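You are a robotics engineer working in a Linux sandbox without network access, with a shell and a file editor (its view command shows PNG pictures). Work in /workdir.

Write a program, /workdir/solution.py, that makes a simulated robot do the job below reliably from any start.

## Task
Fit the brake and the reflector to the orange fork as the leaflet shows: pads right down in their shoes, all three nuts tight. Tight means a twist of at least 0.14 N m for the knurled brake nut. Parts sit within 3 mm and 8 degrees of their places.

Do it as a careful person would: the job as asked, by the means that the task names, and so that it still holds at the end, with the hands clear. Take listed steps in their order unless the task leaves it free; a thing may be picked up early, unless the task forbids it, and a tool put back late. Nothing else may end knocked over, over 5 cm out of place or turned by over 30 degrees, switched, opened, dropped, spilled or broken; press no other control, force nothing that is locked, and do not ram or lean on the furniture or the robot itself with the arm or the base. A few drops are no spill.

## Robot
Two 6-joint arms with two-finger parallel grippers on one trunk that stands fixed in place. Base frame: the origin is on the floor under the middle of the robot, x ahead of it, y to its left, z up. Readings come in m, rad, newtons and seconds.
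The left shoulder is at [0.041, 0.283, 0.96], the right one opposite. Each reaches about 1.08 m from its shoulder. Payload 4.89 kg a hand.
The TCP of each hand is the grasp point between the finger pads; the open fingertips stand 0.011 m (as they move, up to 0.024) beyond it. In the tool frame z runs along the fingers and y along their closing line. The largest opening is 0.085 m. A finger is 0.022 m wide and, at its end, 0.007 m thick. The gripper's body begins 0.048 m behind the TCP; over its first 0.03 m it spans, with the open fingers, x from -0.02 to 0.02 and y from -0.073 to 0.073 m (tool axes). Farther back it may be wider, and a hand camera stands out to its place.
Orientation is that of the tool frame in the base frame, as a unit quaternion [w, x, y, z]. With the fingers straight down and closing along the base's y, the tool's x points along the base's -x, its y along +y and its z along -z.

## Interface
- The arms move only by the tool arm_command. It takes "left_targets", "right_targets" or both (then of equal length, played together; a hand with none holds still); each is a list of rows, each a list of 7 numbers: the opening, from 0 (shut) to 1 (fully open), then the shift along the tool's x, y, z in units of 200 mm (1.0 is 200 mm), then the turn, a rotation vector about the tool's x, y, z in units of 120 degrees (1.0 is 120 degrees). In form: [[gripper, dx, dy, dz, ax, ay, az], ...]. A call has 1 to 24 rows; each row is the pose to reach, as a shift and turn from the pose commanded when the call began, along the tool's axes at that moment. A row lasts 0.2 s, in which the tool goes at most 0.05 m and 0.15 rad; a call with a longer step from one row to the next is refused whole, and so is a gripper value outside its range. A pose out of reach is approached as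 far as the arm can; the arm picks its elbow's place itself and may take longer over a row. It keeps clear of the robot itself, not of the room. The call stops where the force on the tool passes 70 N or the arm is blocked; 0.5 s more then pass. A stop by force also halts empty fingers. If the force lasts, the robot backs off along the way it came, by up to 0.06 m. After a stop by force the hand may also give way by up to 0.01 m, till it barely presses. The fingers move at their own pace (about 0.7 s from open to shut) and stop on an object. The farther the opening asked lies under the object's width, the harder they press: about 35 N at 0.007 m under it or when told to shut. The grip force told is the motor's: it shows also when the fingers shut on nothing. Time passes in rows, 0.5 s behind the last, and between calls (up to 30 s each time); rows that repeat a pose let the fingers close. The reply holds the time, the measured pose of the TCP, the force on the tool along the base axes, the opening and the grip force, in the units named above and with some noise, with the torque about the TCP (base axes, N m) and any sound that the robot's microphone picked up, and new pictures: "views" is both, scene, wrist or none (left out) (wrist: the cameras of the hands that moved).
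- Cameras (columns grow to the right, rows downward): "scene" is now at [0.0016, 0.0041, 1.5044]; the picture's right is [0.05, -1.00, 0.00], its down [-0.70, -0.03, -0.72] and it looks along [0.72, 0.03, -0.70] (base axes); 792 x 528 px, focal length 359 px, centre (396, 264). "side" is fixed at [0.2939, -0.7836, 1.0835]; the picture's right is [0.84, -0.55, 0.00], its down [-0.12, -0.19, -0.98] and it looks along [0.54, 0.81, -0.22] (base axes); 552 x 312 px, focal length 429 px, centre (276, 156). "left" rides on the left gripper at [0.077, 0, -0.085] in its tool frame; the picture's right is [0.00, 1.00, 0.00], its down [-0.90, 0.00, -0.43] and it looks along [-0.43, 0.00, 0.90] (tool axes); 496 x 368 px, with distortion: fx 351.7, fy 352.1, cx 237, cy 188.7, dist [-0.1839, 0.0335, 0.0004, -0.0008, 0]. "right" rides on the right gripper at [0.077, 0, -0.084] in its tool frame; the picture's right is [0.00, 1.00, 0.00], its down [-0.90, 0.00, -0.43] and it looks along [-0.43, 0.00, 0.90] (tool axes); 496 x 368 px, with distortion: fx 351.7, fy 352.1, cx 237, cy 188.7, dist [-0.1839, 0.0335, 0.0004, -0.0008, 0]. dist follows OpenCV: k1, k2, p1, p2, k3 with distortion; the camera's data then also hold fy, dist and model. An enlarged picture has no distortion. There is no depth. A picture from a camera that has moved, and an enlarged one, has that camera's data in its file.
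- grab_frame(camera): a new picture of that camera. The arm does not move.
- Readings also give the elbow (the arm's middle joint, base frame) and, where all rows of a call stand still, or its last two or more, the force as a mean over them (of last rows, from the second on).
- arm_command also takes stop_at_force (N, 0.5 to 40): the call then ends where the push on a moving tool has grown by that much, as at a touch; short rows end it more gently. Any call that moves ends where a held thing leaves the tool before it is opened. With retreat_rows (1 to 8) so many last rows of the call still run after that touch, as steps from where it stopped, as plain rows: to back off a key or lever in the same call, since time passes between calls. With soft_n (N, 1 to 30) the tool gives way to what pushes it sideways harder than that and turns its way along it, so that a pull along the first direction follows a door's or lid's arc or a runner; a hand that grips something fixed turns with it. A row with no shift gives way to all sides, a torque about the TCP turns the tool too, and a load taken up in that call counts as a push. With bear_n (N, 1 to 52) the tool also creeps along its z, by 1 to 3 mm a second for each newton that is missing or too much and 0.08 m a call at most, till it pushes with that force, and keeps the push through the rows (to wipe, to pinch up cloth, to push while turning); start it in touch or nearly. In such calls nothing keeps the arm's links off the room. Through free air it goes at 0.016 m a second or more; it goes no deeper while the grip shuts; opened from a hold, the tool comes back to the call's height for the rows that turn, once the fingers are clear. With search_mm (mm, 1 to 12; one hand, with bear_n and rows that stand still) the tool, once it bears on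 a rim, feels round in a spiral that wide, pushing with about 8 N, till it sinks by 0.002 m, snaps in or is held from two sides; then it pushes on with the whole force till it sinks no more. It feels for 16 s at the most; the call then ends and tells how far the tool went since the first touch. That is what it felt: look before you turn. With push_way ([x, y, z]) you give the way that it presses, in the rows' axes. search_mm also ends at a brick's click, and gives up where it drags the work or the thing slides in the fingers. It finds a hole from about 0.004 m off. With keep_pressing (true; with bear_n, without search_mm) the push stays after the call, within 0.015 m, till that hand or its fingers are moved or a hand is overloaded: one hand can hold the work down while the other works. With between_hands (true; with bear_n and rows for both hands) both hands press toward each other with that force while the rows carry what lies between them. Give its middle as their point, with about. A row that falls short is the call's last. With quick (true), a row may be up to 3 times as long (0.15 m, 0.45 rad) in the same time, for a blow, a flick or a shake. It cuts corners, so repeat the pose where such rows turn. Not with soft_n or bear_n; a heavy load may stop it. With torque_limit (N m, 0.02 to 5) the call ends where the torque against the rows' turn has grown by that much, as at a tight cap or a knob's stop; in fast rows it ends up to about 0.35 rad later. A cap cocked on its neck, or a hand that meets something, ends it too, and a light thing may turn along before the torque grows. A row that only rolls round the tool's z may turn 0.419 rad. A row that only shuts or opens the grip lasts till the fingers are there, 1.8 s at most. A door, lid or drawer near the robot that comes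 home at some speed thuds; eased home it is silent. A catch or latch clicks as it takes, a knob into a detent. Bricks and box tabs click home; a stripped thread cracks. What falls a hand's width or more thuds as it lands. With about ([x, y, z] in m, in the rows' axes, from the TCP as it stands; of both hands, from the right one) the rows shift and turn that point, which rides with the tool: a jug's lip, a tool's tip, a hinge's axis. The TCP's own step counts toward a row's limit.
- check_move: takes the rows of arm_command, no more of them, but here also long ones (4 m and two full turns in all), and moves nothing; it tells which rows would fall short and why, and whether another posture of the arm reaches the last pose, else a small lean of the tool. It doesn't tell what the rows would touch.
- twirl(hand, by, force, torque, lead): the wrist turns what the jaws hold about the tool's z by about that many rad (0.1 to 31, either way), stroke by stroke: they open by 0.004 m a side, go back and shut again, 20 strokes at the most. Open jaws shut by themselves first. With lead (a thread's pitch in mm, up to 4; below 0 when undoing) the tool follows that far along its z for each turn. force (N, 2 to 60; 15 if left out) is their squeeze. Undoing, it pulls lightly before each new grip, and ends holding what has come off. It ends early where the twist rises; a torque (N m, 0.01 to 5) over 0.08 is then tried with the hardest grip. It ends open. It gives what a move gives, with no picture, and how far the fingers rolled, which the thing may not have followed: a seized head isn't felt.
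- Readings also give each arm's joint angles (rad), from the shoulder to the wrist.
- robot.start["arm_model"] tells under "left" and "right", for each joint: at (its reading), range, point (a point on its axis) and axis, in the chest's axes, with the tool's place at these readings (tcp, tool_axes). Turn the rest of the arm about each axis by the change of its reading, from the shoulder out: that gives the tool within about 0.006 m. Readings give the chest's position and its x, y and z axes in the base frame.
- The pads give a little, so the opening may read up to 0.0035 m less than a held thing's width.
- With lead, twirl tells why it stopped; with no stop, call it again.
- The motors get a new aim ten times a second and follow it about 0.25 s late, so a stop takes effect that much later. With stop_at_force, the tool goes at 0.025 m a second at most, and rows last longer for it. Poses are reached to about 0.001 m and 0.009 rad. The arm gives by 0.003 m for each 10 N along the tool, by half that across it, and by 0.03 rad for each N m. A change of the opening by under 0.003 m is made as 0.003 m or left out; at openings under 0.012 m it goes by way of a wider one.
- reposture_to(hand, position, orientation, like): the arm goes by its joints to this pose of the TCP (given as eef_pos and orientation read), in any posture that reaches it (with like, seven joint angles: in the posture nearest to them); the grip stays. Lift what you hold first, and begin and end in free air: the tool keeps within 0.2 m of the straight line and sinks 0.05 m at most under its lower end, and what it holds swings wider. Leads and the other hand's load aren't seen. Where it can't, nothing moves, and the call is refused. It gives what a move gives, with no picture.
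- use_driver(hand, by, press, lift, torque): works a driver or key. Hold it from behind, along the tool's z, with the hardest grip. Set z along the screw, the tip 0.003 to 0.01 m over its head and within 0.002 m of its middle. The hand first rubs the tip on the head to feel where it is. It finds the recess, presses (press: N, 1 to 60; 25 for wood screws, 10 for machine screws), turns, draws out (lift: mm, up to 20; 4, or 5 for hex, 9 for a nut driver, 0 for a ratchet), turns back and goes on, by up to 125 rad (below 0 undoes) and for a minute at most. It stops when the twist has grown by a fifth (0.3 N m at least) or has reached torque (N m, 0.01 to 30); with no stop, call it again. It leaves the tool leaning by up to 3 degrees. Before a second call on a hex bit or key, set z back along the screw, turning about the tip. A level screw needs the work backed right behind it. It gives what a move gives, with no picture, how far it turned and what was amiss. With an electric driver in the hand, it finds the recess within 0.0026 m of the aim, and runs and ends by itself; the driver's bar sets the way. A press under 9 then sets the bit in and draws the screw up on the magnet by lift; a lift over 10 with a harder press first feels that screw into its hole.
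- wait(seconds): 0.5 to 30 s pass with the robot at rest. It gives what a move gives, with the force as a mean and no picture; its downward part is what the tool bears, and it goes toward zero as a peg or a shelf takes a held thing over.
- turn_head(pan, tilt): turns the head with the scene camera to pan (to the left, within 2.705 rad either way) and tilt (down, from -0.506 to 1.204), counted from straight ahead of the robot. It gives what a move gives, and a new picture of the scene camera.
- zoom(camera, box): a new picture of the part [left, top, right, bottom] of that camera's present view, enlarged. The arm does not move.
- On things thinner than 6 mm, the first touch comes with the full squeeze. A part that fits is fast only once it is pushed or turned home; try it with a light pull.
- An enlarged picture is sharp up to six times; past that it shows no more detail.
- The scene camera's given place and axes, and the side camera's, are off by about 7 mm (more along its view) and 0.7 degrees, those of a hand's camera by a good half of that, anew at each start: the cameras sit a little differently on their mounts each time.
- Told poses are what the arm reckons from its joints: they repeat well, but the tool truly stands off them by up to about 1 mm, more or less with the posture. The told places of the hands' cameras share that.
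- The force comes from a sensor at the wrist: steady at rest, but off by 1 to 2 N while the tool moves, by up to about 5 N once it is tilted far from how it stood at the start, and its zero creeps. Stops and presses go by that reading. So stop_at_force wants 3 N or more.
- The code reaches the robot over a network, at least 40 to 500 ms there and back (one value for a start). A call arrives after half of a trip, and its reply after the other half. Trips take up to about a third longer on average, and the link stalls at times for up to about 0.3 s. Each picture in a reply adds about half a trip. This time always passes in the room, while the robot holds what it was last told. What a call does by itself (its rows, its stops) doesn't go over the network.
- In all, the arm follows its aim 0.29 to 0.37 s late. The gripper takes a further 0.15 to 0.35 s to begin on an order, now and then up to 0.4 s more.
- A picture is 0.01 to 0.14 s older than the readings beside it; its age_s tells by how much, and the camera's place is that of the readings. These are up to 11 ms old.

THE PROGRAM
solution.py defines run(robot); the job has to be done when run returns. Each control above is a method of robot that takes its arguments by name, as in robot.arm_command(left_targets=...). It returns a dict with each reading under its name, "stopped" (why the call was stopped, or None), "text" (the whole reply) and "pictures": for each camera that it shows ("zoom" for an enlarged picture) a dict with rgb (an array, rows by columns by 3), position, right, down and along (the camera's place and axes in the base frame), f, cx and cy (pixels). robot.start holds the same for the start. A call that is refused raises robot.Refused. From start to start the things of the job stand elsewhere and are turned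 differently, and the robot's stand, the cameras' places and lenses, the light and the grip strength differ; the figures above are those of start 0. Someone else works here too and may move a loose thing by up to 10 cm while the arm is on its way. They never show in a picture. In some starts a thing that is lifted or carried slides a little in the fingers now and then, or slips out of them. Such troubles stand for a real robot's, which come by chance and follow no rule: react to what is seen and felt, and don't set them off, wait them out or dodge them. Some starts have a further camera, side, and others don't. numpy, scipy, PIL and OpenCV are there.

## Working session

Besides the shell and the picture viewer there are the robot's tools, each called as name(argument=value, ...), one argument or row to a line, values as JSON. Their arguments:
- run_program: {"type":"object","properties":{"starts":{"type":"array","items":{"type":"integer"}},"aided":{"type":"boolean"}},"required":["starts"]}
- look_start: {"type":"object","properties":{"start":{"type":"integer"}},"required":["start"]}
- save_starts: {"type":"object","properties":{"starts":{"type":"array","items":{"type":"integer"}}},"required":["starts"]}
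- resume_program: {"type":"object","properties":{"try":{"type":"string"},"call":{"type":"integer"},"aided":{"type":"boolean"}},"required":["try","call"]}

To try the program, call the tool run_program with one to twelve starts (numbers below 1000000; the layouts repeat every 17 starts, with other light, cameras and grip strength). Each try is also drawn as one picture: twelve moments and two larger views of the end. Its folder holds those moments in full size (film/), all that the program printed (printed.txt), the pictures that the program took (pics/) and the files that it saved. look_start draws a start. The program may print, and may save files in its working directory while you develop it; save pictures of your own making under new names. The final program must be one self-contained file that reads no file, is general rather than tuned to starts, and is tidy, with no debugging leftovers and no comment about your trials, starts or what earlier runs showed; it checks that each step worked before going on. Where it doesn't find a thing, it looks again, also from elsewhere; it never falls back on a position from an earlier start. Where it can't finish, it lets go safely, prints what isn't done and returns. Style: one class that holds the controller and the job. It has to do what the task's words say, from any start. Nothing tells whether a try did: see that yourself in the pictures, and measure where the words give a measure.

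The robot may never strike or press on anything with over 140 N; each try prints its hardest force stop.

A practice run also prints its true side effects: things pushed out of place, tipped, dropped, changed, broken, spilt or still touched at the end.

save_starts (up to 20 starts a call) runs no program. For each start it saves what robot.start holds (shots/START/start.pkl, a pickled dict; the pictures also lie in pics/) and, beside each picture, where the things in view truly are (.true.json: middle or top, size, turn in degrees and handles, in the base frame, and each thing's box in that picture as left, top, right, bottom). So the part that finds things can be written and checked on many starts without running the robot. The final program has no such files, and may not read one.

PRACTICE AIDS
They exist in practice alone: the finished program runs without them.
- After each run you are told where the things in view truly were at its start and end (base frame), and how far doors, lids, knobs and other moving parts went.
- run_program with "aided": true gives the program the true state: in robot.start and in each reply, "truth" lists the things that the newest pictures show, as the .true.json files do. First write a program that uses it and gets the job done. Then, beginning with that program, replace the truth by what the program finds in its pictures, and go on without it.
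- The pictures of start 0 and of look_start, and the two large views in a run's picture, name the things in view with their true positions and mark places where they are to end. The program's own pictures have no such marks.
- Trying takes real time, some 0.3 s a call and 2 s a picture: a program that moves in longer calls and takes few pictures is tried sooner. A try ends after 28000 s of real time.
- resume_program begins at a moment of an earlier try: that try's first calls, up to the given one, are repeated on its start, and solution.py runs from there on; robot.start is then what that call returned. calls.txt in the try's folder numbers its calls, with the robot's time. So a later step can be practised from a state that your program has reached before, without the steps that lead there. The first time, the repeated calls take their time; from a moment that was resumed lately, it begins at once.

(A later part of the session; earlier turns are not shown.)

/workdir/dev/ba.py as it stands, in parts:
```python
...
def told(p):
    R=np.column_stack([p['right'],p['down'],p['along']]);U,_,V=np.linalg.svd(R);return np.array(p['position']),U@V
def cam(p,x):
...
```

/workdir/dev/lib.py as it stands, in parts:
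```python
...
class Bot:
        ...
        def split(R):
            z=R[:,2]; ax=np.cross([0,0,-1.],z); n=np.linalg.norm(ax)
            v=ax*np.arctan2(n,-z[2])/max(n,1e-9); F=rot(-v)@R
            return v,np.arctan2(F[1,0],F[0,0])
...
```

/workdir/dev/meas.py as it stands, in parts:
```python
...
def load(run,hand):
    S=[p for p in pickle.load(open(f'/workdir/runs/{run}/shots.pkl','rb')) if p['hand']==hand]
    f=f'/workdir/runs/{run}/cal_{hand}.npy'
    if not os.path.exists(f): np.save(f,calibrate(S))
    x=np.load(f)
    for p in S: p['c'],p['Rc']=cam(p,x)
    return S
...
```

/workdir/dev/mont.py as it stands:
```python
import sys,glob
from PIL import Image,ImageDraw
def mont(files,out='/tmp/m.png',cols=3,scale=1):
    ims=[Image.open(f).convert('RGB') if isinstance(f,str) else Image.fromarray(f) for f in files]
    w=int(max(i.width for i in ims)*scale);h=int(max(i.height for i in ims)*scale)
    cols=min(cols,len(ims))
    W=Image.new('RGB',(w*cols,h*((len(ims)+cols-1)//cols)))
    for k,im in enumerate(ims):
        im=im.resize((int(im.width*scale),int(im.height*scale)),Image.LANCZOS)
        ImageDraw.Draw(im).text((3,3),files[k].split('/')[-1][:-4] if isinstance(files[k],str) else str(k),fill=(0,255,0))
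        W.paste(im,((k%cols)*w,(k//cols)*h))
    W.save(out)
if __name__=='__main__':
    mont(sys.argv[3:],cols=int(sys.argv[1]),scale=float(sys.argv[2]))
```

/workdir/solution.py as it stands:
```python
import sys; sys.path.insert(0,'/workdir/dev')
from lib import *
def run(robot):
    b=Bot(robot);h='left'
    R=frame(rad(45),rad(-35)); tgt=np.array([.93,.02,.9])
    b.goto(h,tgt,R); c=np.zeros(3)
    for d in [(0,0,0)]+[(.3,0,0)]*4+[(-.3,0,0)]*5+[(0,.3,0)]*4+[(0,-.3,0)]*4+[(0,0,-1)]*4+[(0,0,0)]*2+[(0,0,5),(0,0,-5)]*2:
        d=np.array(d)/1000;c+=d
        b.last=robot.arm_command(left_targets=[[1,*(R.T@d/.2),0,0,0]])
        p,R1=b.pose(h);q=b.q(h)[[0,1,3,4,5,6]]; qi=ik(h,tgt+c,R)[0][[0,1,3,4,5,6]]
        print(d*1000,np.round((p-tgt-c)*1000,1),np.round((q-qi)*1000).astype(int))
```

```bash
mkdir -p /workdir/src; cd /workdir/src
cat > a_geom.py <<'E'
"""Fit the rim brake and the reflector to the fork in its jig.

Lengths are in mm, angles in rad, and a pose is a 4 x 4 matrix. The kit's frame
lies on the board, midway between the two brake studs, with x toward the crown.
A part's frame lies at its leading end, with z up once it is fitted.
"""
import itertools
from types import SimpleNamespace as Record

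import cv2
import numpy as np
from numpy.linalg import inv, norm
from scipy.optimize import least_squares
from scipy.spatial.transform import Rotation

HANDS = ("left", "right")
DEG = np.pi / 180
UP = np.array([0.0, 0.0, 1.0])


# ------------------------------------------------------------------ poses and arms

def unit(v):
    return v / np.maximum(norm(v, axis=-1, keepdims=True), 1e-12)


def twist(values):
    """Poses from rows of a shift and a rotation vector."""
    values = np.asarray(values, float)
    poses = np.broadcast_to(np.eye(4), values.shape[:-1] + (4, 4)).copy()
    poses[..., :3, :3] = Rotation.from_rotvec(values[..., 3:]).as_matrix()
    poses[..., :3, 3] = values[..., :3]
    return poses


def untwist(pose):
    return np.r_[pose[:3, 3], Rotation.from_matrix(pose[:3, :3]).as_rotvec()]


def shift(x=0.0, y=0.0, z=0.0):
    return twist([x, y, z, 0, 0, 0])


def turn(x=0.0, y=0.0, z=0.0):
    return twist([0, 0, 0, x, y, z])


def from_axes(x, y, z, origin):
    pose = np.eye(4)
    pose[:3] = np.column_stack([x, y, z, origin])
    left, _, right = np.linalg.svd(pose[:3, :3])
    pose[:3, :3] = left @ right
    return pose


def carry(pose, points):
    """Points given in a pose's frame, in the frame around it; takes a stack of poses too."""
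    return points @ np.swapaxes(pose[..., :3, :3], -1, -2) + pose[..., None, :3, 3]


def leaning(lean, heading):
    """The tool leaning toward a heading, its closing line level and its camera on top."""
    return turn(z=heading) @ turn(y=-lean) @ turn(x=np.pi)


def posture(hand, tools):
    """The roll of the last joint at these tool poses, and the reach to spare (below 0: none)."""
    mirror = np.array([1, 1 if hand == "right" else -1, 1])
    side, ahead = tools[..., :3, 0] * mirror, tools[..., :3, 2] * mirror
    wrist = tools[..., :3, 3] * mirror - [60, -420, 960] - 242 * ahead
    offset = np.arcsin(np.minimum(1, 134 / norm(wrist[..., :2], axis=-1)))
    pan = np.arctan2(wrist[..., 1], wrist[..., 0]) - offset
    link = np.cross(ahead, np.stack([-np.sin(pan), np.cos(pan), 0 * pan], -1))
    bent = norm(link, axis=-1) > 0.4
    link = unit(link)
    forearm_end = wrist - 100 * link
    out = forearm_end[..., 0] * np.cos(pan) + forearm_end[..., 1] * np.sin(pan)
    roll = np.arctan2((np.cross(link, ahead) * side).sum(-1), -(link * side).sum(-1))
    return roll, np.where(bent, 816 - np.hypot(out, forearm_end[..., 2]), -1.0)


def reach(hand, tools):
    """The reach to spare, or below 0 where the last joint is too near its stop."""
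    roll, spare = posture(hand, tools)
    return np.where(abs(roll) < 3.0, spare, -1.0)


# ------------------------------------------------------------------ shapes

def circle(radius, x=0.0, y=0.0, corners=32):
    angles = (np.arange(corners) + 0.5) * 2 * np.pi / corners
    return np.c_[x + radius * np.cos(angles), y + radius * np.sin(angles)]


def oblong(x0, x1, y0, y1):
    return np.array([(x0, y0), (x1, y0), (x1, y1), (x0, y1)], float)


def prism(outline, z0, z1, upper=None, axes=(0, 1, 2)):
    """A convex solid between two outlines."""
    ends = (outline, z0), (outline if upper is None else upper, z1)
    return [np.c_[np.array(flat, float), np.full(len(flat), z)][:, axes] for flat, z in ends]


def box(x0, x1, y0, y1, z0, z1):
    return prism(oblong(x0, x1, y0, y1), z0, z1)


def rod(radius, z0, z1, x=0.0, y=0.0, tip=None):
    return prism(circle(radius, x, y), z0, z1, circle(tip or radius, x, y))


def rim(outline, z):
    """An edge in an upward face, such as the mouth of a hole."""
    return prism(outline, z, z)[:1]


def moved(pose, pieces):
    return [[carry(pose, end) for end in piece] for piece in pieces]


def make_shape(pieces, step=1.5):
    """Convex solids, and points along their edges with the two faces that meet there."""
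    solids, edges = [], []
    for piece in pieces:
        low, high = piece[0], piece[-1]
        low_next, high_next, n = np.roll(low, -1, 0), np.roll(high, -1, 0), len(low)
        if len(piece) == 1:
            up = unit(np.cross(low[1] - low[0], low[2] - low[1]))
            edges += [(a, b, up, up, False, -1) for a, b in zip(low, low_next)]
            continue
        lid = np.cross(low[1] - low[0], low[2] - low[1])
        faces = unit(np.vstack([np.cross(low_next - low, high - low), lid, lid]))
        anchors, corners = np.vstack([low, low[0], high[0]]), np.vstack(piece)
        middle = corners.mean(0)
        faces *= np.sign(((anchors - middle) * faces).sum(1))[:, None]
        for i in range(n):
            edges += [(low[i], low_next[i], faces[i], faces[n], False, len(solids)),
                      (high[i], high_next[i], faces[i], faces[n + 1], False, len(solids)),
                      (low[i], high[i], faces[i], faces[(i - 1) % n], n > 12, len(solids))]
        solids.append(Record(faces=faces, levels=(faces * anchors).sum(1), middle=middle,
                             radius=norm(corners - middle, axis=1).max()))
    start, end, face_a, face_b, smooth, owner = (np.array(column) for column in zip(*edges))
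    counts = np.maximum(1, np.round(norm(end - start, axis=1) / step)).astype(int)
    edge = np.repeat(np.arange(len(start)), counts)
    part = np.concatenate([(np.arange(count) + 0.5) / count for count in counts])
    points = start[edge] + (end - start)[edge] * part[:, None]
    bare = np.ones(len(points), bool)
    for index, solid in enumerate(solids):
        bare &= np.isin(owner[edge], (index, -1)) | (outside([solid], points) > 0.1)
    edge = edge[bare]
    return Record(solids=solids, points=points[bare], along=unit(end - start)[edge],
                  face_a=face_a[edge], face_b=face_b[edge], smooth=smooth[edge])


def outside(solids, points):
    """About how far each point lies outside the solids."""
    return np.min([(points @ solid.faces.T - solid.levels).max(-1) for solid in solids], 0)


def filling(shape, count):
    """Points spread evenly through a shape."""
    cloud = np.random.default_rng(0).uniform(shape.points.min(0), shape.points.max(0), (40 * count, 3))
    return cloud[outside(shape.solids, cloud) < 0][:count]


def hidden(solids, points, eye):
    """Which points have one of the solids between themselves and the eye."""
    covered, rays = np.zeros(len(points), bool), unit(points - eye)
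    for solid in solids:
        offset = solid.middle - eye
        near = np.flatnonzero(offset @ offset - (rays @ offset) ** 2 < solid.radius ** 2)
        if len(near):
            rate = (eye - points[near]) @ solid.faces.T
            cross = (solid.levels - 0.08 - points[near] @ solid.faces.T) / np.where(rate, rate, 1e-9)
            covered[near] |= np.where(rate < 0, cross, 0).max(1).clip(0) < np.where(rate < 0, 1, cross).min(1)
    return covered


def finger_tip(gap):
    """How far the fingertips stand beyond the TCP."""
    return 24 - 13 * (max(gap - 10, 0) / 75) ** 2


def finger_boxes(gap):
    """The finger on the tool's +y side, as boxes."""
    tip, half = finger_tip(gap), gap / 2
    return [(-11, 11, half, half + 7, tip - 38, tip), (-8, 8, half, half + 14, tip - 50, tip - 9),
            (-20, 20, half, half + 27, -50, tip - 42)]
E
cat > c_vision.py <<'E'


# ------------------------------------------------------------------ pictures

def make_view(picture, mount=np.eye(4), screens=()):
    """An undistorted picture with its camera, and the shapes that stand in its way."""
    told = from_axes(picture["right"], picture["down"], picture["along"], 1000 * np.array(picture["position"]))
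    image = cv2.GaussianBlur(np.log(picture["rgb"].astype("f4") + 25), (0, 0), 0.7)
    return Record(rgb=picture["rgb"], image=image, told=told, camera=told @ mount, f=picture["f"],
                  centre=np.array([picture["cx"], picture["cy"]]) - 0.5, screens=list(screens), edges=None)


def project(view, points):
    local = (points - view.camera[:3, 3]) @ view.camera[:3, :3]
    return local[..., :2] / np.maximum(local[..., 2:], 1) * view.f + view.centre


def in_frame(view, pixels):
    return ((pixels > 3) & (pixels < np.array(view.rgb.shape[1::-1]) - 4)).all(-1)


def pixel_index(view, pixels):
    index = np.clip(pixels + 0.5, 0, np.array(view.rgb.shape[1::-1]) - 1).astype(int)
    return index[..., 1], index[..., 0]


def pixels_per_mm(view, point):
    return view.f / norm(point - view.camera[:3, 3])


def calibrate(views):
    """How a hand's camera truly sits on its mount, from the points that several views share.

    Gives that pose and the points, or None where the views share too few.
    """
    sift, features, pairs = cv2.SIFT_create(contrastThreshold=0.015), [], []
    for view in views:
        spots, looks = sift.detectAndCompute(cv2.cvtColor(view.rgb, cv2.COLOR_RGB2GRAY), None)
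        if len(spots) > 10:
            flat = (np.array([spot.pt for spot in spots]) - 0.25 - view.centre) / view.f
            features.append((view.told, np.c_[flat, np.ones(len(flat))], looks))
    for (told_a, rays_a, looks_a), (told_b, rays_b, looks_b) in itertools.combinations(features, 2):
        if norm((told_a - told_b)[:3, 3]) > 20:
            pairs += [(told_a, rays_a[best.queryIdx], told_b, rays_b[best.trainIdx])
                      for best, second in cv2.BFMatcher().knnMatch(looks_a, looks_b, k=2)
                      if best.distance < 0.7 * second.distance]
    if len(pairs) < 60:
        return None
    told_a, rays_a, told_b, rays_b = (np.array(column) for column in zip(*pairs))

    def crossings(values):
        a, b = told_a @ twist(values), told_b @ twist(values)
        way_a, way_b = np.einsum("nij,nj->ni", a[:, :3, :3], rays_a), np.einsum("nij,nj->ni", b[:, :3, :3], rays_b)
        across, base = np.cross(way_a, way_b), (b - a)[:, :3, 3]
        depth = (np.cross(base, way_b) * across).sum(1) / (across ** 2).sum(1)
        return (unit(across) * base).sum(1), a[:, :3, 3] + way_a * depth[:, None], depth

    values, usual = np.zeros(6), np.repeat([50, 0.1], 3)
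    misses, _, depth = crossings(values)
    sound = (abs(misses) < 12) & (depth > 80) & (depth < 450)
    for scale in (3, 1, 0.3):
        values = least_squares(lambda v: np.r_[crossings(v)[0][sound], v / usual], values,
                               loss="cauchy", f_scale=scale, x_scale=usual).x
    misses, points, _ = crossings(values)
    points = points[sound & (abs(misses) < 0.5)]
    return (twist(values), points) if len(points) > 50 else None


def visible(view, shape, pose, screens=()):
    """The numbers of the shape's edge points that show in a view."""
    eye = view.camera[None, :3, 3]
    own_eye = carry(inv(pose), eye)[0]
    sight = unit(own_eye - shape.points)
    front_a, front_b = (sight * shape.face_a).sum(1) > 0, (sight * shape.face_b).sum(1) > 0
    seen = np.flatnonzero(np.where(shape.smooth, front_a != front_b, front_a | front_b)
                          & (abs((sight * shape.along).sum(1)) < 0.96)
                          & in_frame(view, project(view, carry(pose, shape.points))))
    for other, place in [(shape, pose), *view.screens, *screens]:
        points = carry(inv(place) @ pose, shape.points[seen])
        seen = seen[~hidden(other.solids, points, carry(inv(place), eye)[0])]
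    return seen


def edge_distances(view):
    """For each of eight directions, how far each pixel is from an edge that runs that way."""
    if view.edges is None:
        smooth = cv2.GaussianBlur(view.image, (0, 0), 1.0)
        dx, dy = (cv2.Sobel(smooth, cv2.CV_32F, *order) * 1000 for order in ((1, 0), (0, 1)))
        level = max(2.5 * np.median(np.hypot(dx, dy).max(2)), 120)
        on_edge = cv2.Canny(dx.astype("i2"), dy.astype("i2"), 0.7 * level, 1.4 * level, L2gradient=True) > 0
        way = np.arctan2(-2 * (dx * dy).sum(2), (dy ** 2 - dx ** 2).sum(2))
        view.edges = np.array([
            cv2.distanceTransform(np.uint8(~(on_edge & (np.cos(way - k * np.pi / 4) > 0.7))), cv2.DIST_L2, 3)
            for k in range(8)])
    return view.edges


def edge_scores(views, shape, poses, tolerance, screens=()):
    """For poses much like the first, the share of the shape's edges that the pictures bear out."""
    hits = [np.zeros((len(poses), 10))]
    for view in views:
        seen = visible(view, shape, poses[0], screens)
        seen = seen[::1 + len(seen) // 250]
        pixels = project(view, carry(poses, shape.points[seen]))
        way = project(view, carry(poses, shape.points[seen] + shape.along[seen])) - pixels
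        sector = np.round(np.arctan2(way[..., 1], way[..., 0]) * 8 / np.pi).astype(int) % 8
        distance = edge_distances(view)[(sector, *pixel_index(view, pixels))]
        hits.append(1 / (1 + (distance / max(1, tolerance * pixels_per_mm(view, poses[0, :3, 3]))) ** 2))
    return np.hstack(hits).mean(1)


def edge_planes(view, shape, pose, seen, span):
    """Seek a picture's edge within span of each point: planes through the eye, and their weights."""
    points = carry(pose, shape.points[seen])
    pixels = project(view, points)
    along = unit(project(view, points + shape.along[seen] @ pose[:3, :3].T) - pixels)
    across, scale = along[:, ::-1] * [-1, 1], pixels_per_mm(view, points.mean(0))
    width = max(span * scale, 2)
    steps, profile = np.arange(-np.ceil(width) - 1.5, np.ceil(width) + 1.6, 0.5), 0
    for aside in np.array([-1, 0, 1]) * max(1, 0.4 * scale):
        grid = (pixels[:, None] + across[:, None] * steps[:, None] + along[:, None] * aside).astype("f4")
        profile = profile + cv2.remap(view.image, grid, None, cv2.INTER_LINEAR, borderMode=cv2.BORDER_REPLICATE) / 3
    slope, steps = norm(profile[:, 2:] - profile[:, :-2], axis=2), steps[2:-2]
    before, here, after = slope[:, :-2], slope[:, 1:-1], slope[:, 2:]
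    merit = np.where((here >= before) & (here >= after), np.sqrt(here) * np.exp(-(steps / width) ** 2), 0)
    best = np.arange(len(seen)), merit.argmax(1)
    offset = steps[best[1]] + 0.25 * (before - after)[best] / np.minimum((before - 2 * here + after)[best], -1e-9)
    level = ((pixels - view.centre) * across).sum(1) + offset
    planes = unit(np.c_[across, -level / view.f]) @ view.camera[:3, :3].T
    return planes, np.where(merit[best] > 0, np.minimum(1, here[best] / 0.08), 0)


def fit(views, shape, guess, slack, about=None, screens=()):
    """The pose near a guess at which a shape's edges lie on those in the pictures, and how well.

    slack is the likely error of the guess, along and about the axes of the frame `about`.
    """
    about = guess if about is None else about
    slack, rest, rng = np.maximum(slack, 1e-4), inv(about) @ guess, np.random.default_rng(0)
    extent = max(norm(carry(rest, shape.points).std(0)), 4)
    tolerance, herd = slack[:3].max() / 2, np.zeros((1, 6))
    spread = 1.3 * slack
    while tolerance > 0.3:
        herd = np.vstack([herd, herd[rng.integers(len(herd), size=700)] + spread * rng.normal(size=(700, 6))])
        scores = edge_scores(views, shape, about @ twist(herd) @ rest, tolerance, screens)
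        herd = herd[np.argsort(0.002 * ((herd / slack) ** 2).sum(1) - scores)[:25]]
        spread = np.minimum(0.5 * slack, tolerance * np.repeat([1, 1 / extent], 3))
        tolerance *= 0.65
    values = herd[0]
    for span in (1.2, 0.8, 0.6, 0.4, 0.4):
        pose, rows = about @ twist(values) @ rest, [np.zeros((0, 8))]
        for view in views:
            seen = visible(view, shape, pose, screens)
            if len(seen):
                planes, weights = edge_planes(view, shape, pose, seen, span)
                points = carry(pose, shape.points[seen])
                own, arms = planes @ about[:3, :3], carry(inv(about), points) - values[:3]
                misses = ((points - view.camera[:3, 3]) * planes).sum(1)
                rows.append(np.c_[own, np.cross(arms, own), misses, weights])
        rows, change = np.vstack(rows), np.zeros(6)
        slopes, misses, weights = rows[:, :6], rows[:, 6], rows[:, 7]
        for _ in range(5):
            weighed = slopes.T * weights ** 2 / (1 + ((misses + slopes @ change) * 3 / span) ** 2) / 0.5 ** 2
            change = -np.linalg.solve(weighed @ slopes + np.diag(slack ** -2), weighed @ misses + values / slack ** 2)
        values = values + change
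    pose = about @ twist(values) @ rest
    return pose, edge_scores(views, shape, pose[None], 0.4, screens)[0]


def tint(view, colour):
    """How much each pixel has a colour, from 0 to 1; most of them count against the board's wood."""
    red, green, blue = cv2.split(view.image)
    warmth, redness, yellowness = (hue - np.median(hue) for hue in (red - blue, red - green, green - blue))
    shade = {"orange": (red - blue - 0.8) / 0.3, "blue": (blue - red - 0.05) / 0.2,
             "grey": (-warmth - 0.06) / 0.15, "red": (redness - 0.25) / 0.25,
             "brass": (yellowness - 0.1) / 0.2}[colour]
    return shade.clip(0, 1)


def hunt(views, cues, poses, jitter, coarse, count=4):
    """Up to `count` unlike poses, bred from the given ones, that put points on blobs of their colour.

    cues are pairs of a colour and points in the thing's frame; jitter weighs the base's six axes.
    """
    rng, middle = np.random.default_rng(0), np.vstack([points for _, points in cues]).mean(0)
    corners = np.vstack([points[:12] for _, points in cues])
    extent = max(norm(corners.std(0)), 6)
    tints = [(view, points, tint(view, colour)) for view in views for colour, points in cues]
    for blur in np.geomspace(coarse, coarse / 6, 9):
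        scores = np.zeros(len(poses))
        for view, points, shade in tints:
            size = blur * pixels_per_mm(view, poses[:, :3, 3].mean(0))
            blobs = cv2.GaussianBlur(shade, (0, 0), 0.6 * size) - cv2.GaussianBlur(shade, (0, 0), 1.2 * size + 6)
            pixels = project(view, carry(poses, points))
            scores += (blobs[pixel_index(view, pixels)] * in_frame(view, pixels)).mean(1) / len(tints)
        order = np.argsort(-scores)[:3000]
        marks, leaders = carry(poses[order], corners), []
        while len(order) and len(leaders) < 4 * count:
            leaders.append(order[0])
            unlike = norm(marks - marks[0], axis=2).mean(1) > 0.4 * extent
            order, marks = order[unlike], marks[unlike]
        best, scores = poses[leaders], scores[leaders]
        steps = twist(rng.normal(size=(200 * len(best), 6)) * jitter * blur * np.repeat([0.7, 0.7 / extent], 3))
        poses = np.repeat(best, 200, 0)
        pivots = carry(poses, middle[None])[:, 0]
        steps[:, :3, 3] += pivots - np.einsum("nij,nj->ni", steps[:, :3, :3], pivots)
        poses = np.vstack([best, steps @ poses])
    return best[:count], scores[:count]
E
cat > b_kit.py <<'E'


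# ------------------------------------------------------------------ the kit

def brake_arm(side):
    """The cradle arm has its shoe on the side +1, the clamp arm on the side -1."""
    pieces = [rod(11.5, 0, 16), rod(1.4, -3.3, 0, x=-9),
              prism([(0, -8.4), (42, -7.2), (42, 6.1), (0, 8.4)], 6.9, 16),
              prism([(42, -7.2), (102.5, 2.2), (102.5, 9.5), (42, 6.1)], 6.9, 16),
              prism(circle(3, 30, 11, 16), 4, 16.3, axes=(0, 2, 1)), box(25.6, 34.4, -13.6, -6, 6.5, 15.5),
              box(21, 39, 16.3, 19.5, -33, 16), box(21, 39, 16.3, 24.1, -35, -33),
              prism([(21, 19.5), (23.5, 19.5), (25, 24.1), (21, 24.1)], -33, 16),
              prism([(39, 19.5), (36.5, 19.5), (35, 24.1), (39, 24.1)], -33, 16),
              box(96, 107.7, 0, 11.8, 5.6, 17) if side > 0 else prism(circle(5.7, 97.6, 5.9, 6), 16, 19.8)]
    return moved(np.diag([1, side, 1, 1]), pieces) + [rim(circle(5.1), 16)]


def pad():
    whole = [(-6, -3.93), (6, -3.93), (3.8, 3.93), (-3.8, 3.93)]
    end = [(-4.8, -3.05), (4.8, -3.05), (2.55, 3.05), (-2.55, 3.05)]
    return [prism(end, 0, 2, whole), prism(whole, 2, 58), prism(whole, 58, 60, end)]


def booster():
    angles = np.linspace(-122, 122, 25) * DEG
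    spine = np.c_[29.9 + 51.7 * np.cos(angles), 50 * np.sin(angles)]
    out = 8.9 * unit(np.c_[50 * np.cos(angles), 51.7 * np.sin(angles)])
    inner, outer = spine - out, spine + out
    return ([prism([inner[i], outer[i], outer[i + 1], inner[i + 1]], 0, 5) for i in range(len(angles) - 1)]
            + [piece for y in (-42, 42) for piece in (rod(9, 0, 5, y=y), rim(circle(3.5, y=y), 5))])


def reflector():
    body = [(28, -22), (32, -26), (60, -26), (64, -22), (64, 22), (60, 26), (32, 26), (28, 22)]
    return [box(-9, 29, -9, 9, 0, 3), prism(body, 0, 8), box(30.4, 61.5, -23.5, 23.5, 8, 10.1),
            rim(circle(3.5), 3), rim(circle(2.95, 19), 3)]


def ring(radius, height):
    return [rod(radius, 0, height), rim(circle(3.95), height)]


def boss():
    return [box(-14, 12, -11, 11, -5, 0), rod(4, 0, 15.7), rod(3, 15.7, 41.2), rod(3, 41.2, 43, tip=2),
            rim(oblong(-11, -7, -2, 2), 0)]


def crown():
    return [box(-10, 52, -9.4, 9.4, -8, 0), rod(3, 0, 11.5), rod(3, 11.5, 13, tip=2), rod(2.5, 0, 5.5, x=19)]


def rest():
    return [rod(6, 0, 42), rod(4, 42, 50), box(69, 81, -15, 15, 0, 47)]


def tube(radius, start, end, height):
    """A level tube between two points of the board."""
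    heading = np.arctan2(end[1] - start[1], end[0] - start[0])
    return moved(shift(*start, height) @ turn(z=heading) @ turn(y=np.pi / 2),
                 [rod(radius, 0, norm(np.subtract(end, start)))])


BENCH_HEIGHT = 740
NEAR, FAR, CROWN = shift(0, -42, 66), shift(0, 42, 66), shift(135, 0, 68)
STUDS = make_shape(moved(NEAR, boss()) + moved(FAR, boss()) + moved(CROWN, crown()))
FORK = make_shape([piece for y in (-42, 42) for piece in tube(11, (-240, y), (80, y), 50)
                   + tube(11, (80, y), (125, y / 4), 50)] + tube(15, (120, 0), (200, 0), 48), 2.5)
PLATE = make_shape([box(-215, 225, -68, 68, 0, 8)], 2.5)
E
cat > ../dev/make.sh <<'E'
#!/bin/bash
# usage: make.sh [dev-tail]; builds dev/job.py and solution.py
cd /workdir; cat src/[a-e]_*.py > dev/job.py
if [ -n "$1" ]; then printf 'import sys; sys.path.insert(0,"/workdir/dev")\n' > solution.py; cat dev/job.py dev/harness.py "$1" >> solution.py; else cp dev/job.py solution.py; fi
E
chmod +x ../dev/make.sh; cd ..; cat src/[a-e]_*.py > dev/job.py
cat > dev/off.py <<'E'
# offline helpers
import sys,os,pickle,json,time; sys.path.insert(0,'/workdir/dev')
import job; from job import *
from mont import mont
np.set_printoptions(precision=2,suppress=True,linewidth=170)
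def old(run,hand):
    S=[p for p in pickle.load(open(f'/workdir/runs/{run}/shots.pkl','rb')) if p['hand']==hand and 'dist' not in p]
    x=np.load(f'/workdir/runs/{run}/cal_{hand}.npy')*[1000,1000,1000,1,1,1];out=[]
    for p in S:
        v=make_view(p,twist(x));v.tag=p['tag'];out.append(v)
    return out
def truth(start): return json.load(open(f'/workdir/shots/{start}/pics/000_scene.true.json'))['things']
def draw(view,items,up=1.5,crop=25,screens=()):
    im=cv2.resize((255*(view.rgb/255.)**.75).astype('u1'),None,fx=up,fy=up,interpolation=cv2.INTER_CUBIC);U=[np.zeros((0,2))]
    for n,(m,T) in enumerate(items):
        k=visible(view,m,T,screens);uv=(project(view,carry(T,m.points[k]))+.5)*up-.5;U.append(uv)
        for u,v in uv: cv2.circle(im,(int(u*16),int(v*16)),12,[(0,255,0),(0,255,255),(255,0,255)][n%3],-1,cv2.LINE_AA,4)
    U=np.vstack(U)
    if crop and len(U):
        a=np.maximum(U.min(0)-crop,0).astype(int);b=np.maximum(U.max(0)+crop,1).astype(int);im=im[a[1]:b[1],a[0]:b[0]]
    return im
def euler(T): return Rotation.from_matrix(T[:3,:3]).as_euler('ZYX',degrees=True)
E
cat > /tmp/a.py <<'E'
exec(open('/workdir/dev/off.py').read())
out=[]
cues=[('orange',filling(FORK,60)),('blue',np.array([(x,y,8) for x in range(-200,220,28) for y in(-60,0,60)],float))]
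grid=twist([(x,y,740,0,0,a) for x in range(550,1200,25) for y in range(-450,451,30) for a in np.arange(0,360,12)*DEG])
for s in range(17):
    st=pickle.load(open(f'/workdir/shots/{s}/start.pkl','rb'));v=make_view(st['pictures']['scene']);t=time.time()
    P,sc=hunt([v],cues,grid,np.array([1,1,0,0,0,1]),20,2)
    w=[t for t in truth(s) if t['name']=='white reflector'][0]['centre']
    print(s,P[0][:3,3]-[w[0]*1000,w[1]*1000+358,739],euler(P[0])[0].round(1),sc,round(time.time()-t,1))
    if s in(0,5,11,16): out.append(draw(v,[(PLATE,P[0])],up=3))
mont(out,cols=2)
E
python3 /tmp/a.py
```

```text
0 [ 1.05 -4.59  1.  ] -89.3 [0.23 0.18] 0.6
1 [10.19 14.68  1.  ] -88.8 [0.25 0.2 ] 0.5
2 [-2.76 -5.49  1.  ] -89.7 [0.25 0.18] 0.5
3 [ 6.92 -4.68  1.  ] -89.3 [0.21 0.19] 0.5
4 [ -2.79 -18.14   1.  ] -88.2 [0.18 0.16] 0.5
5 [-12.59   5.54   1.  ] -89.4 [0.25 0.2 ] 0.5
6 [  1.94 -27.34   1.  ] -87.0 [0.22 0.21] 0.5
7 [-43.22  15.68   1.  ] -85.8 [0.22 0.17] 0.5
8 [12.97 21.42  1.  ] -87.9 [0.25 0.19] 0.5
9 [-21.11  40.52   1.  ] -91.6 [0.18 0.17] 0.5
10 [-3.01 13.89  1.  ] -89.1 [0.23 0.19] 0.5
11 [ 10.11 -22.89   1.  ] -87.3 [0.2  0.19] 0.5
12 [-8.64 10.62  1.  ] -89.0 [0.22 0.17] 0.5
13 [-12.63  17.46   1.  ] -90.0 [0.22 0.19] 0.5
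14 [ -6.65 -29.64   1.  ] -86.7 [0.2  0.19] 0.5
15 [17.72  6.95  1.  ] -89.7 [0.2  0.18] 0.4
16 [-21.16 -89.04   1.  ] -92.1 [0.19 0.18] 0.4
```

View /tmp/m.png

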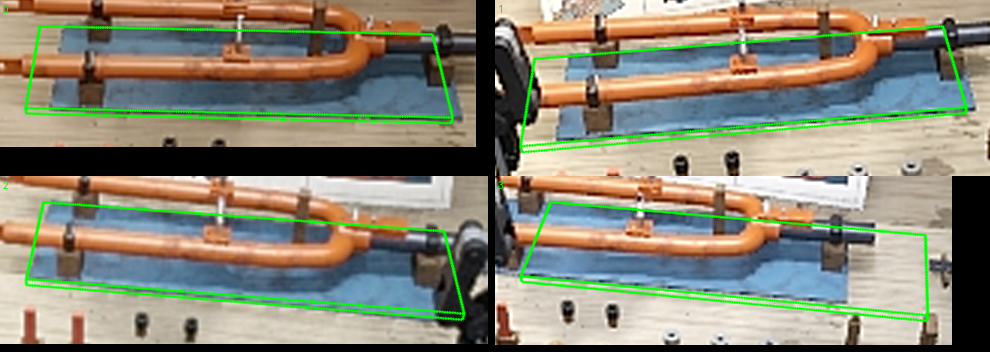

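```bash
cd /workdir; cat > /tmp/a.py <<'E'
exec(open('/workdir/dev/off.py').read())
for h in HANDS:
    V=old('006_start0',h); print([(i,v.tag,int(v.f)) for i,v in enumerate(V)])
E
python3 /tmp/a.py; cat runs/006_start0/solution.py
```

```text
[(0, 'wide', 291), (1, 'booster', 575), (2, 'wide', 291), (3, 'booster', 575), (4, 'wide', 291), (5, 'cradle', 756), (6, 'wide', 291), (7, 'cradle', 829), (8, 'wide', 291), (9, 'cradle', 827), (10, 'wide', 291), (11, 'cradle', 755), (12, 'wide', 291), (13, 'cradle', 758), (14, 'wide', 291), (15, 'pad1', 1555), (16, 'pad2', 1607), (17, 'washer', 2036), (18, 'sleeve', 1985), (19, 'wide', 291), (20, 'pad1', 1747), (21, 'pad2', 1948), (22, 'washer', 2066), (23, 'sleeve', 2083), (24, 'wide', 291), (25, 'pad1', 1814), (26, 'pad2', 1785), (27, 'washer', 2033), (28, 'sleeve', 2012), (29, 'wide', 291), (30, 'nut', 2099), (31, 'wide', 291), (32, 'nut', 2099), (33, 'wide', 291), (34, 'near', 1333), (35, 'far', 1330), (36, 'post', 714), (37, 'wide', 291), (38, 'near', 1333), (39, 'far', 1657), (40, 'post', 996), (41, 'wide', 291), (42, 'near', 1345), (43, 'far', 1635), (44, 'post', 790), (45, 'leaf', 662), (46, 'leaf', 595)]
[(0, 'wide', 291), (1, 'crown', 969), (2, 'wide', 291), (3, 'crown', 1176), (4, 'wide', 291), (5, 'crown', 1076), (6, 'wide', 291), (7, 'refl', 805), (8, 'wide', 291), (9, 'refl', 1059), (10, 'wide', 291), (11, 'refl', 890), (12, 'wide', 291), (13, 'rest', 652), (14, 'wide', 291), (15, 'rest', 783), (16, 'leaf', 291), (17, 'leaf', 583), (18, 'leaf', 830)]
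import sys; sys.path.insert(0,'/workdir/dev')
from lib import *
def run(robot):
    b=Bot(robot)
    def tour(h,L):
        for name,tgt,half,views in L:
            for d,t,a in views:
                p,R=b.view_pose(tgt,d,t,a)
                try: b.goto(h,p,R)
                except AssertionError as e: print('skip',name,e); continue
                b.snap(h,[0,0,496,368],'wide')
                if isinstance(half,list):
                    for nm,tt,hf in half: b.zoom_at(h,tt,hf,nm)
                else: b.zoom_at(h,tgt,half,name)
    h='left'
    small=[('pad1',(.71,.13,.785),.03),('pad2',(.71,.085,.785),.03),('washer',(.70,.03,.75),.02),('sleeve',(.755,.03,.755),.02)]
    tour(h,[('booster',(.885,.309,.756),.09,[(.22,25,-30),(.22,55,-30)]),
            ('cradle',(.73,.344,.752),.07,[(.22,25,-90),(.24,55,-25),(.24,55,-100),(.22,-15,-90),(.22,-20,20)]),
            ('small',(.71,.08,.77),small,[(.21,25,-90),(.25,70,-40),(.23,55,25)]),
            ('nut',(.725,-.085,.757),.02,[(.17,25,-70),(.25,70,-40)]),
            ('boss',(.885,-.035,.82),[('near',(.843,-.035,.825),.035),('far',(.927,-.035,.825),.035),('post',(.885,-.13,.82),.06)],[(.2,25,-60),(.22,70,-40),(.22,55,0)])])
    for box in ([100,0,340,178],[250,0,490,178]): b.snap(h,box,'leaf')
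    b.goto(h,(.55,.35,1.05),frame(rad(20),rad(-45)))
    h='right'
    tour(h,[('crown',(.885,-.19,.81),.05,[(.2,25,45),(.24,70,40),(.22,55,-15)]),('refl',(.885,-.393,.755),.06,[(.2,25,45),(.26,70,30),(.22,50,90)]),('rest',(.74,-.31,.77),.08,[(.22,25,45),(.26,70,30)])])
    p,R=b.view_pose((1.06,-.06,.80),.25,70,35); b.goto(h,p,R); b.snap(h,[0,0,496,368],'leaf')
    b.zoom_at(h,(1.04,-.16,.77),.08,'leaf');b.zoom_at(h,(1.04,-.01,.77),.08,'leaf')
    b.save()
```

```bash
cd /workdir; cat > /tmp/a.py <<'E'
exec(open('/workdir/dev/off.py').read())
L=old('006_start0','left');R=old('006_start0','right')
K=shift(885,-35,739)@turn(z=-np.pi/2)
Kl,q=fit([v for v in L if v.tag in('near','far','post')],STUDS,K,np.array([3,3,2,0,0,.02]));print(untwist(inv(K)@Kl),q)
Kr,q=fit([v for v in R if v.tag in('crown',)],STUDS,K,np.array([3,3,2,0,0,.002]));print(untwist(inv(K)@Kr),q)
pickle.dump((Kl,Kr),open('/tmp/K.pkl','wb'))
P=make_shape([box(-190,225,-68,68,0,6)],2.5)
fx=make_shape(moved(shift(-360,-135),rest())+moved(shift(235,-135),rest())+[box(-420,420,-235,85,-9,0),box(75,87,-7,7,0,96)]+[box(x-10,x+10,-182.5,-167.5,0,12) for x in(-165,-120)]+[box(x-3,x+3,-58,58,0,12) for x in(-363,-323)],2)
out=[draw(v,[(FORK,k),(P,k),(fx,k)],up=1.6,crop=0) for v,k in[(L[2],Kl),(L[19],Kl),(L[33],Kl),(R[2],Kr)]]
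mont(out,cols=2)
E
python3 /tmp/a.py
```

```text
[-1.81  1.19 -0.81 -0.    0.    0.  ] 0.6181698661186017
[-1.29  0.38  0.27 -0.    0.   -0.  ] 0.6347004168123391
```

View /tmp/m.png

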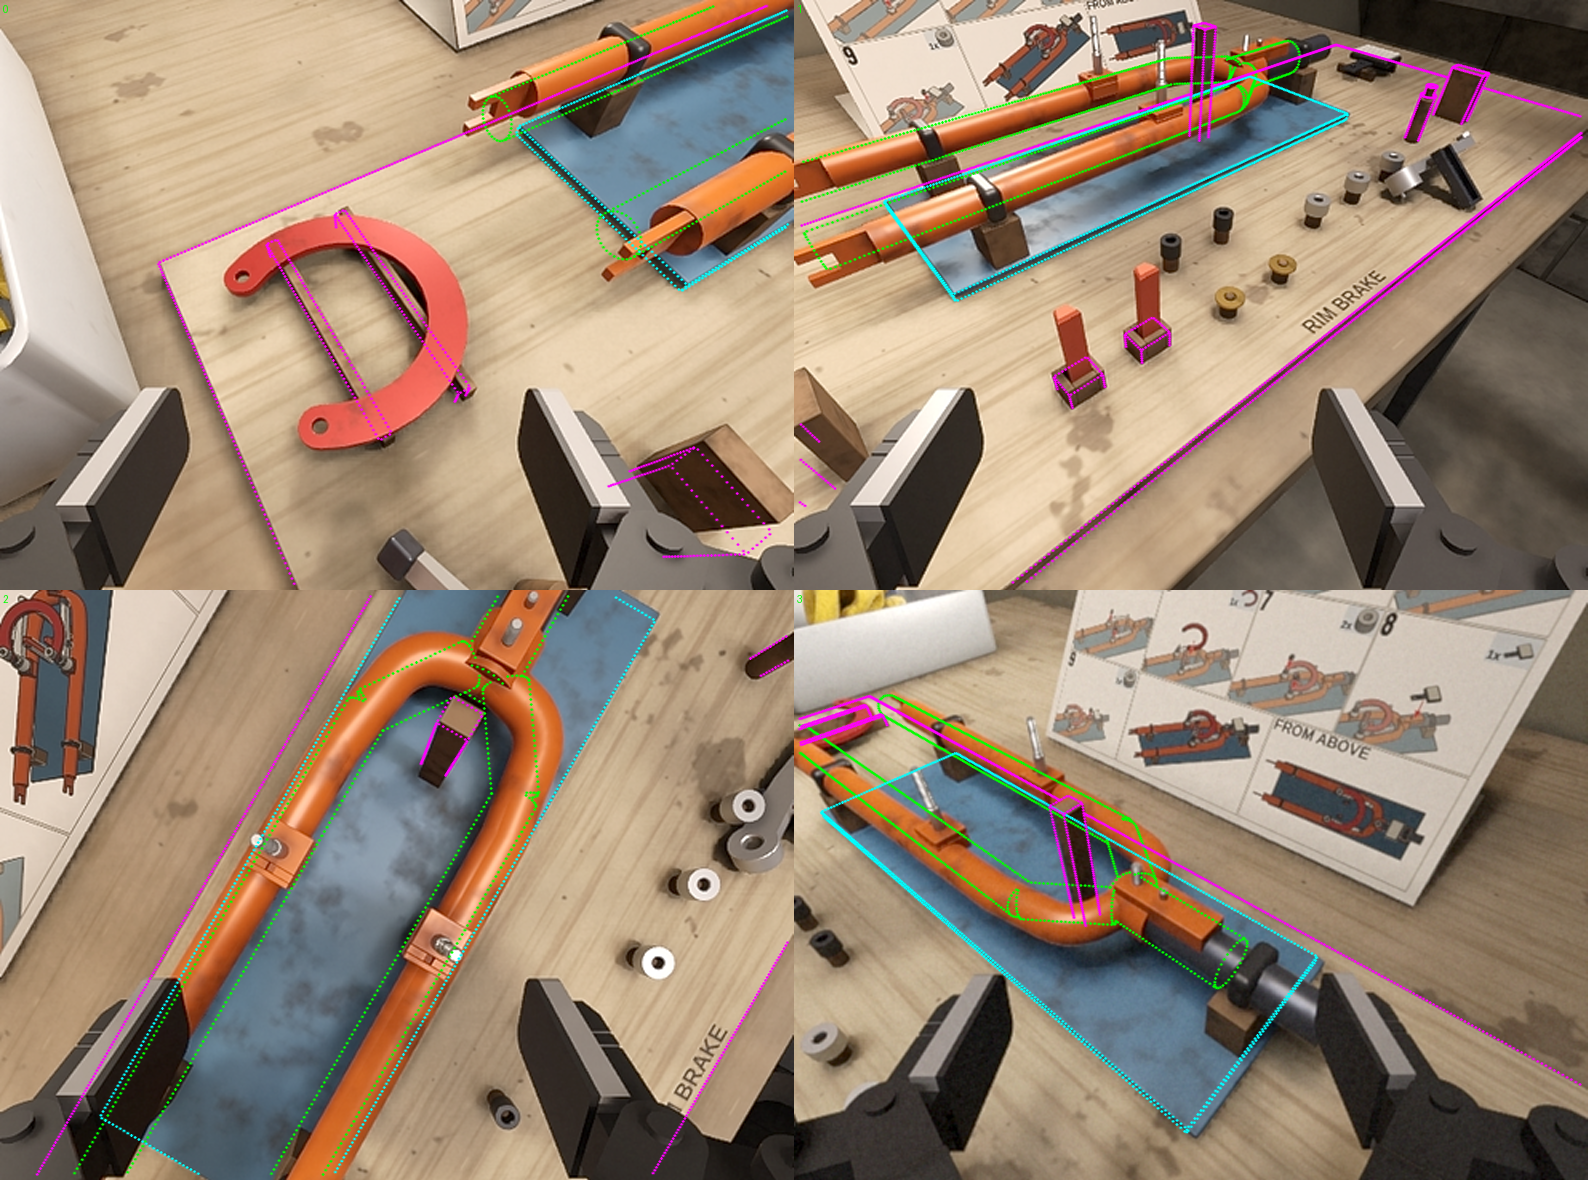

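```bash
cd /workdir; cat > /tmp/a.py <<'E'
exec(open('/workdir/dev/off.py').read())
L=old('006_start0','left');R=old('006_start0','right')
Kl,Kr=pickle.load(open('/tmp/K.pkl','rb'))
K=shift(885,-35,739)@turn(z=-np.pi/2)
out=[]
def go(name,V,pieces,at,sl=(4,4,2,0,0,0),show=None):
    sh=make_shape(pieces);t=time.time();T,q=fit(V,sh,K@at,np.array(sl,float));print(name,untwist(inv(K)@T),round(q,2),round(time.time()-t,1))
    if show is not None: out.append(draw(V[show],[(sh,T)],up=1.3))
tag=lambda V,*t:[v for v in V if v.tag in t]
go('board',tag(L,'wide'),[box(-420,420,-160,160,-9,0)],shift(0,-75),(4,4,2,0,0,.01))
go('boardR',tag(R,'wide'),[box(-420,420,-160,160,-9,0)],shift(0,-75),(4,4,2,0,0,.01))
go('plate',tag(L,'wide'),[box(-190,225,-68,68,0,6)],shift(),(4,4,2,0,0,.01))
go('leftrest',L[4:14],rest(),shift(-350,-135),(8,8,2,0,0,0),show=3)
go('leftpost',L[4:14],rest()[:2],shift(-350,-135),(8,8,2,0,0,0))
go('leftblock',L[4:14],rest()[2:],shift(-350,-135),(8,8,2,0,0,0))
go('rightrest',R[12:16],rest(),shift(235,-135),show=3)
go('rightpost',R[12:16],rest()[:2],shift(235,-135))
go('rightblock',R[12:16],rest()[2:],shift(235,-135))
go('post',tag(L,'post'),[box(-6,6,-7,7,6,96)],shift(81,0),show=0)
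for x in(-165,-120):
    go('holder',tag(L,'pad1','pad2'),[box(-10,10,-7.5,7.5,0,12)],shift(x,-175),show=2 if x<-150 else 5)
    go('pad',tag(L,'pad1','pad2'),pad(),shift(x,-175),(4,4,2,.02,.02,.05))
for x in(-363,-323): go('rail',tag(L,'booster'),[box(-3,3,-58,58,0,12)],shift(x,0),show=0)
go('booster',tag(L,'booster'),booster(),shift(-385,0,12),(4,4,2,0,0,.05),show=0)
go('refl',tag(R,'refl'),reflector(),shift(331,0,10),(4,4,2,0,0,.05),show=1)
go('washer',tag(L,'washer'),ring(9,2),shift(-65,-185,12),show=1)
go('sleeve',tag(L,'sleeve'),ring(7,12),shift(-65,-130,12),show=1)
go('nut',tag(L,'nut'),ring(9,10),shift(50,-160,12),show=1)
for y in(-42,42): go('leg',tag(L,'wide'),tube(11,(-210,0),(76,0),0),shift(0,y,50),(4,3,3,0,.02,.02))
mont(out,cols=6,scale=.6)
E
python3 /tmp/a.py
```

```text
board [ -1.01 -73.56  -1.85  -0.     0.     0.  ] 0.58 1.5
boardR [ -0.16 -74.74  -0.66   0.     0.     0.  ] 0.6 0.8
plate [-0.39  1.32 -1.4  -0.    0.    0.  ] 0.58 0.9
leftrest [-345.63 -134.86   -0.24    0.     -0.      0.  ] 0.54 0.9
leftpost [-346.15 -134.9    -1.13   -0.     -0.     -0.  ] 0.53 0.6
leftblock [-345.42 -134.82   -0.29   -0.     -0.      0.  ] 0.76 0.4
rightrest [ 235.73 -135.56    0.85   -0.      0.      0.  ] 0.65 0.3
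rightpost [ 234.61 -135.16    0.12    0.     -0.     -0.  ] 0.59 0.1
rightblock [ 235.76 -134.84    0.43    0.     -0.      0.  ] 0.74 0.2
post [79.81  0.99 -0.63 -0.   -0.   -0.  ] 0.65 0.3
holder [-165.23 -174.08    2.72    0.     -0.      0.  ] 0.51 0.2
pad [-166.24 -174.16   -0.65   -0.      0.      0.  ] 0.83 0.1
holder [-122.23 -174.05    3.      0.      0.      0.  ] 0.45 0.1
pad [-121.31 -174.13   -0.62   -0.      0.     -0.  ] 0.85 0.1
rail [-363.6    -1.42   -0.66   -0.      0.      0.  ] 0.56 0.2
rail [-321.62   -1.34   -0.68   -0.      0.      0.  ] 0.39 0.1
booster [-386.48   -0.02   11.96   -0.      0.      0.  ] 0.71 0.1
refl [329.78   0.24  10.13  -0.    -0.     0.  ] 0.66 0.3
washer [ -66.35 -183.96   11.46   -0.      0.      0.  ] 0.89 0.2
sleeve [ -66.42 -129.07   11.34   -0.      0.     -0.  ] 0.86 0.2
nut [  48.61 -158.87   11.35   -0.      0.      0.  ] 0.85 0.1
leg [ -6.43 -48.12  47.03   0.    -0.     0.02] 0.52 0.7
leg [-6.54 49.64 45.64 -0.    0.   -0.02] 0.56 0.6
```

View /tmp/m.png

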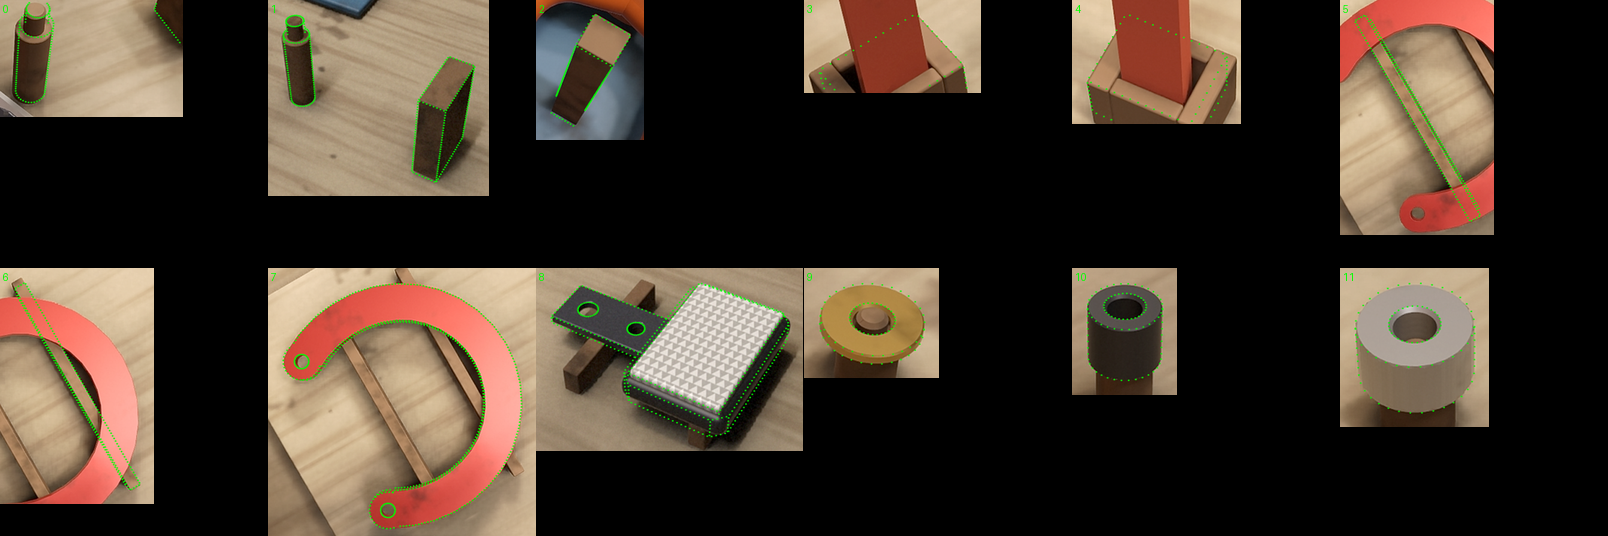

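```bash
cd /workdir; cat > /tmp/a.py <<'E'
exec(open('/workdir/dev/off.py').read())
out=[]
for start in (2,3,4,5,6,7,12,14):
    w=[t for t in truth(start) if t['name']=='white reflector'][0]['centre']
    K=shift(w[0]*1000,w[1]*1000+358,739)@turn(z=-np.pi/2)
    for h,s,name,x0 in(('left',1,'cradle',-310),('right',-1,'clamp',270)):
        V=old(f'005_start{start}',h)[1:];sh=make_shape(brake_arm(s));t=time.time()
        fill=filling(sh,70);mid=fill.mean(0);L=[]
        for roll,z in((0,4),(28,4),(55,0)):
            R=turn(x=s*roll*DEG)@shift(*-mid);R=shift(z=z-carry(R,sh.points)[:,2].min())@R
            L.append(K@twist([(x0+x,-150+y,0,0,0,a) for x in range(-160,161,16) for y in range(-130,131,16) for a in np.arange(0,360,18)*DEG])@R)
        P,sc=hunt(V,[('grey',fill)],np.vstack(L),np.ones(6),8,3);t1=time.time()-t
        F=[fit(V,sh,p,np.array([2,2,2,.08,.04,.04]),about=p@shift(*mid)) for p in P]
        T,q=max(F,key=lambda f:f[1]);tr=[t for t in truth(start) if t['name'].startswith(name)][0]
        print(start,name,sc,np.array([f[1] for f in F]),carry(T,np.array([[47,5*s,-9.]]))[0]-np.array(tr['centre'])*1000,euler(T),tr['yaw'],tr['tilt'],round(t1,1),round(time.time()-t,1))
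        out.append(draw(V[0],[(sh,T)],up=1.2))
mont(out,cols=6,scale=.65)
E
python3 /tmp/a.py
```

```text
2 cradle [0.14 0.11 0.1 ] [0.56 0.27 0.2 ] [-1.08  0.65  0.56] [44.33  9.35 54.81] 44.0 55 1.4 2.4
2 clamp [0.13 0.12 0.1 ] [0.69 0.15 0.25] [ 2.51  0.09 -0.06] [ 48.47  -1.43 -62.78] 48.0 63 1.4 2.4
3 cradle [0.16 0.12 0.11] [0.62 0.15 0.23] [ 0.3  -0.63  0.78] [158.73   8.5   54.3 ] 159.0 55 1.4 2.3
3 clamp [0.13 0.1  0.1 ] [0.69 0.18 0.14] [-1.18 -0.75 -0.35] [-99.65   4.13 -43.9 ] -99.0 44 1.3 2.2
4 cradle [0.15 0.11 0.09] [0.69 0.23 0.3 ] [1.27 0.82 1.46] [-131.71   15.63   54.56] -132.0 57 1.4 2.3
4 clamp [0.12 0.11 0.1 ] [0.63 0.16 0.25] [ 2.02 -0.09 -0.71] [ 22.31   2.27 -53.62] 22.0 54 1.5 2.5
5 cradle [0.14 0.1  0.1 ] [0.59 0.22 0.2 ] [-1.22 -0.36  0.93] [77.89  8.49 54.5 ] 78.0 55 1.4 2.4
5 clamp [0.12 0.12 0.1 ] [0.58 0.17 0.14] [ 2.19  1.24 -1.16] [ 99.6   -0.35 -51.65] 100.0 52 1.3 2.2
6 cradle [0.15 0.1  0.1 ] [0.64 0.19 0.15] [ 1.95  1.49 -0.  ] [-147.53    0.25   -7.61] -147.0 7 1.4 2.3
6 clamp [0.14 0.12 0.11] [0.56 0.18 0.12] [ 3.27  0.03 -0.29] [ 36.49   1.47 -54.08] 36.0 54 1.5 2.5
7 cradle [0.15 0.12 0.12] [0.58 0.3  0.21] [-0.63 -0.3   0.37] [121.92   0.43  -5.18] 122.0 4 1.5 2.5
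7 clamp [0.15 0.12 0.12] [0.57 0.62 0.14] [ 1.07  0.1  -2.25] [-13.18   1.08  11.74] -13.0 11 1.5 2.5
12 cradle [0.14 0.12 0.12] [0.66 0.27 0.21] [-0.96 -0.84  0.51] [91.29 -2.37  7.17] 91.0 8 1.5 2.5
12 clamp [0.15 0.12 0.12] [0.64 0.11 0.3 ] [-1.04 -2.07 -0.92] [-127.42   -1.76    2.03] -128.0 2 1.5 2.5
14 cradle [0.14 0.11 0.1 ] [0.63 0.18 0.22] [-1.25 -0.67  0.55] [ 45.15  -0.12 -14.24] 45.0 15 1.5 2.6
14 clamp [0.12 0.11 0.1 ] [0.59 0.2  0.16] [ 2.42 -0.27  0.15] [ 12.39 -17.44 -42.74] 12.0 46 1.5 2.5
```

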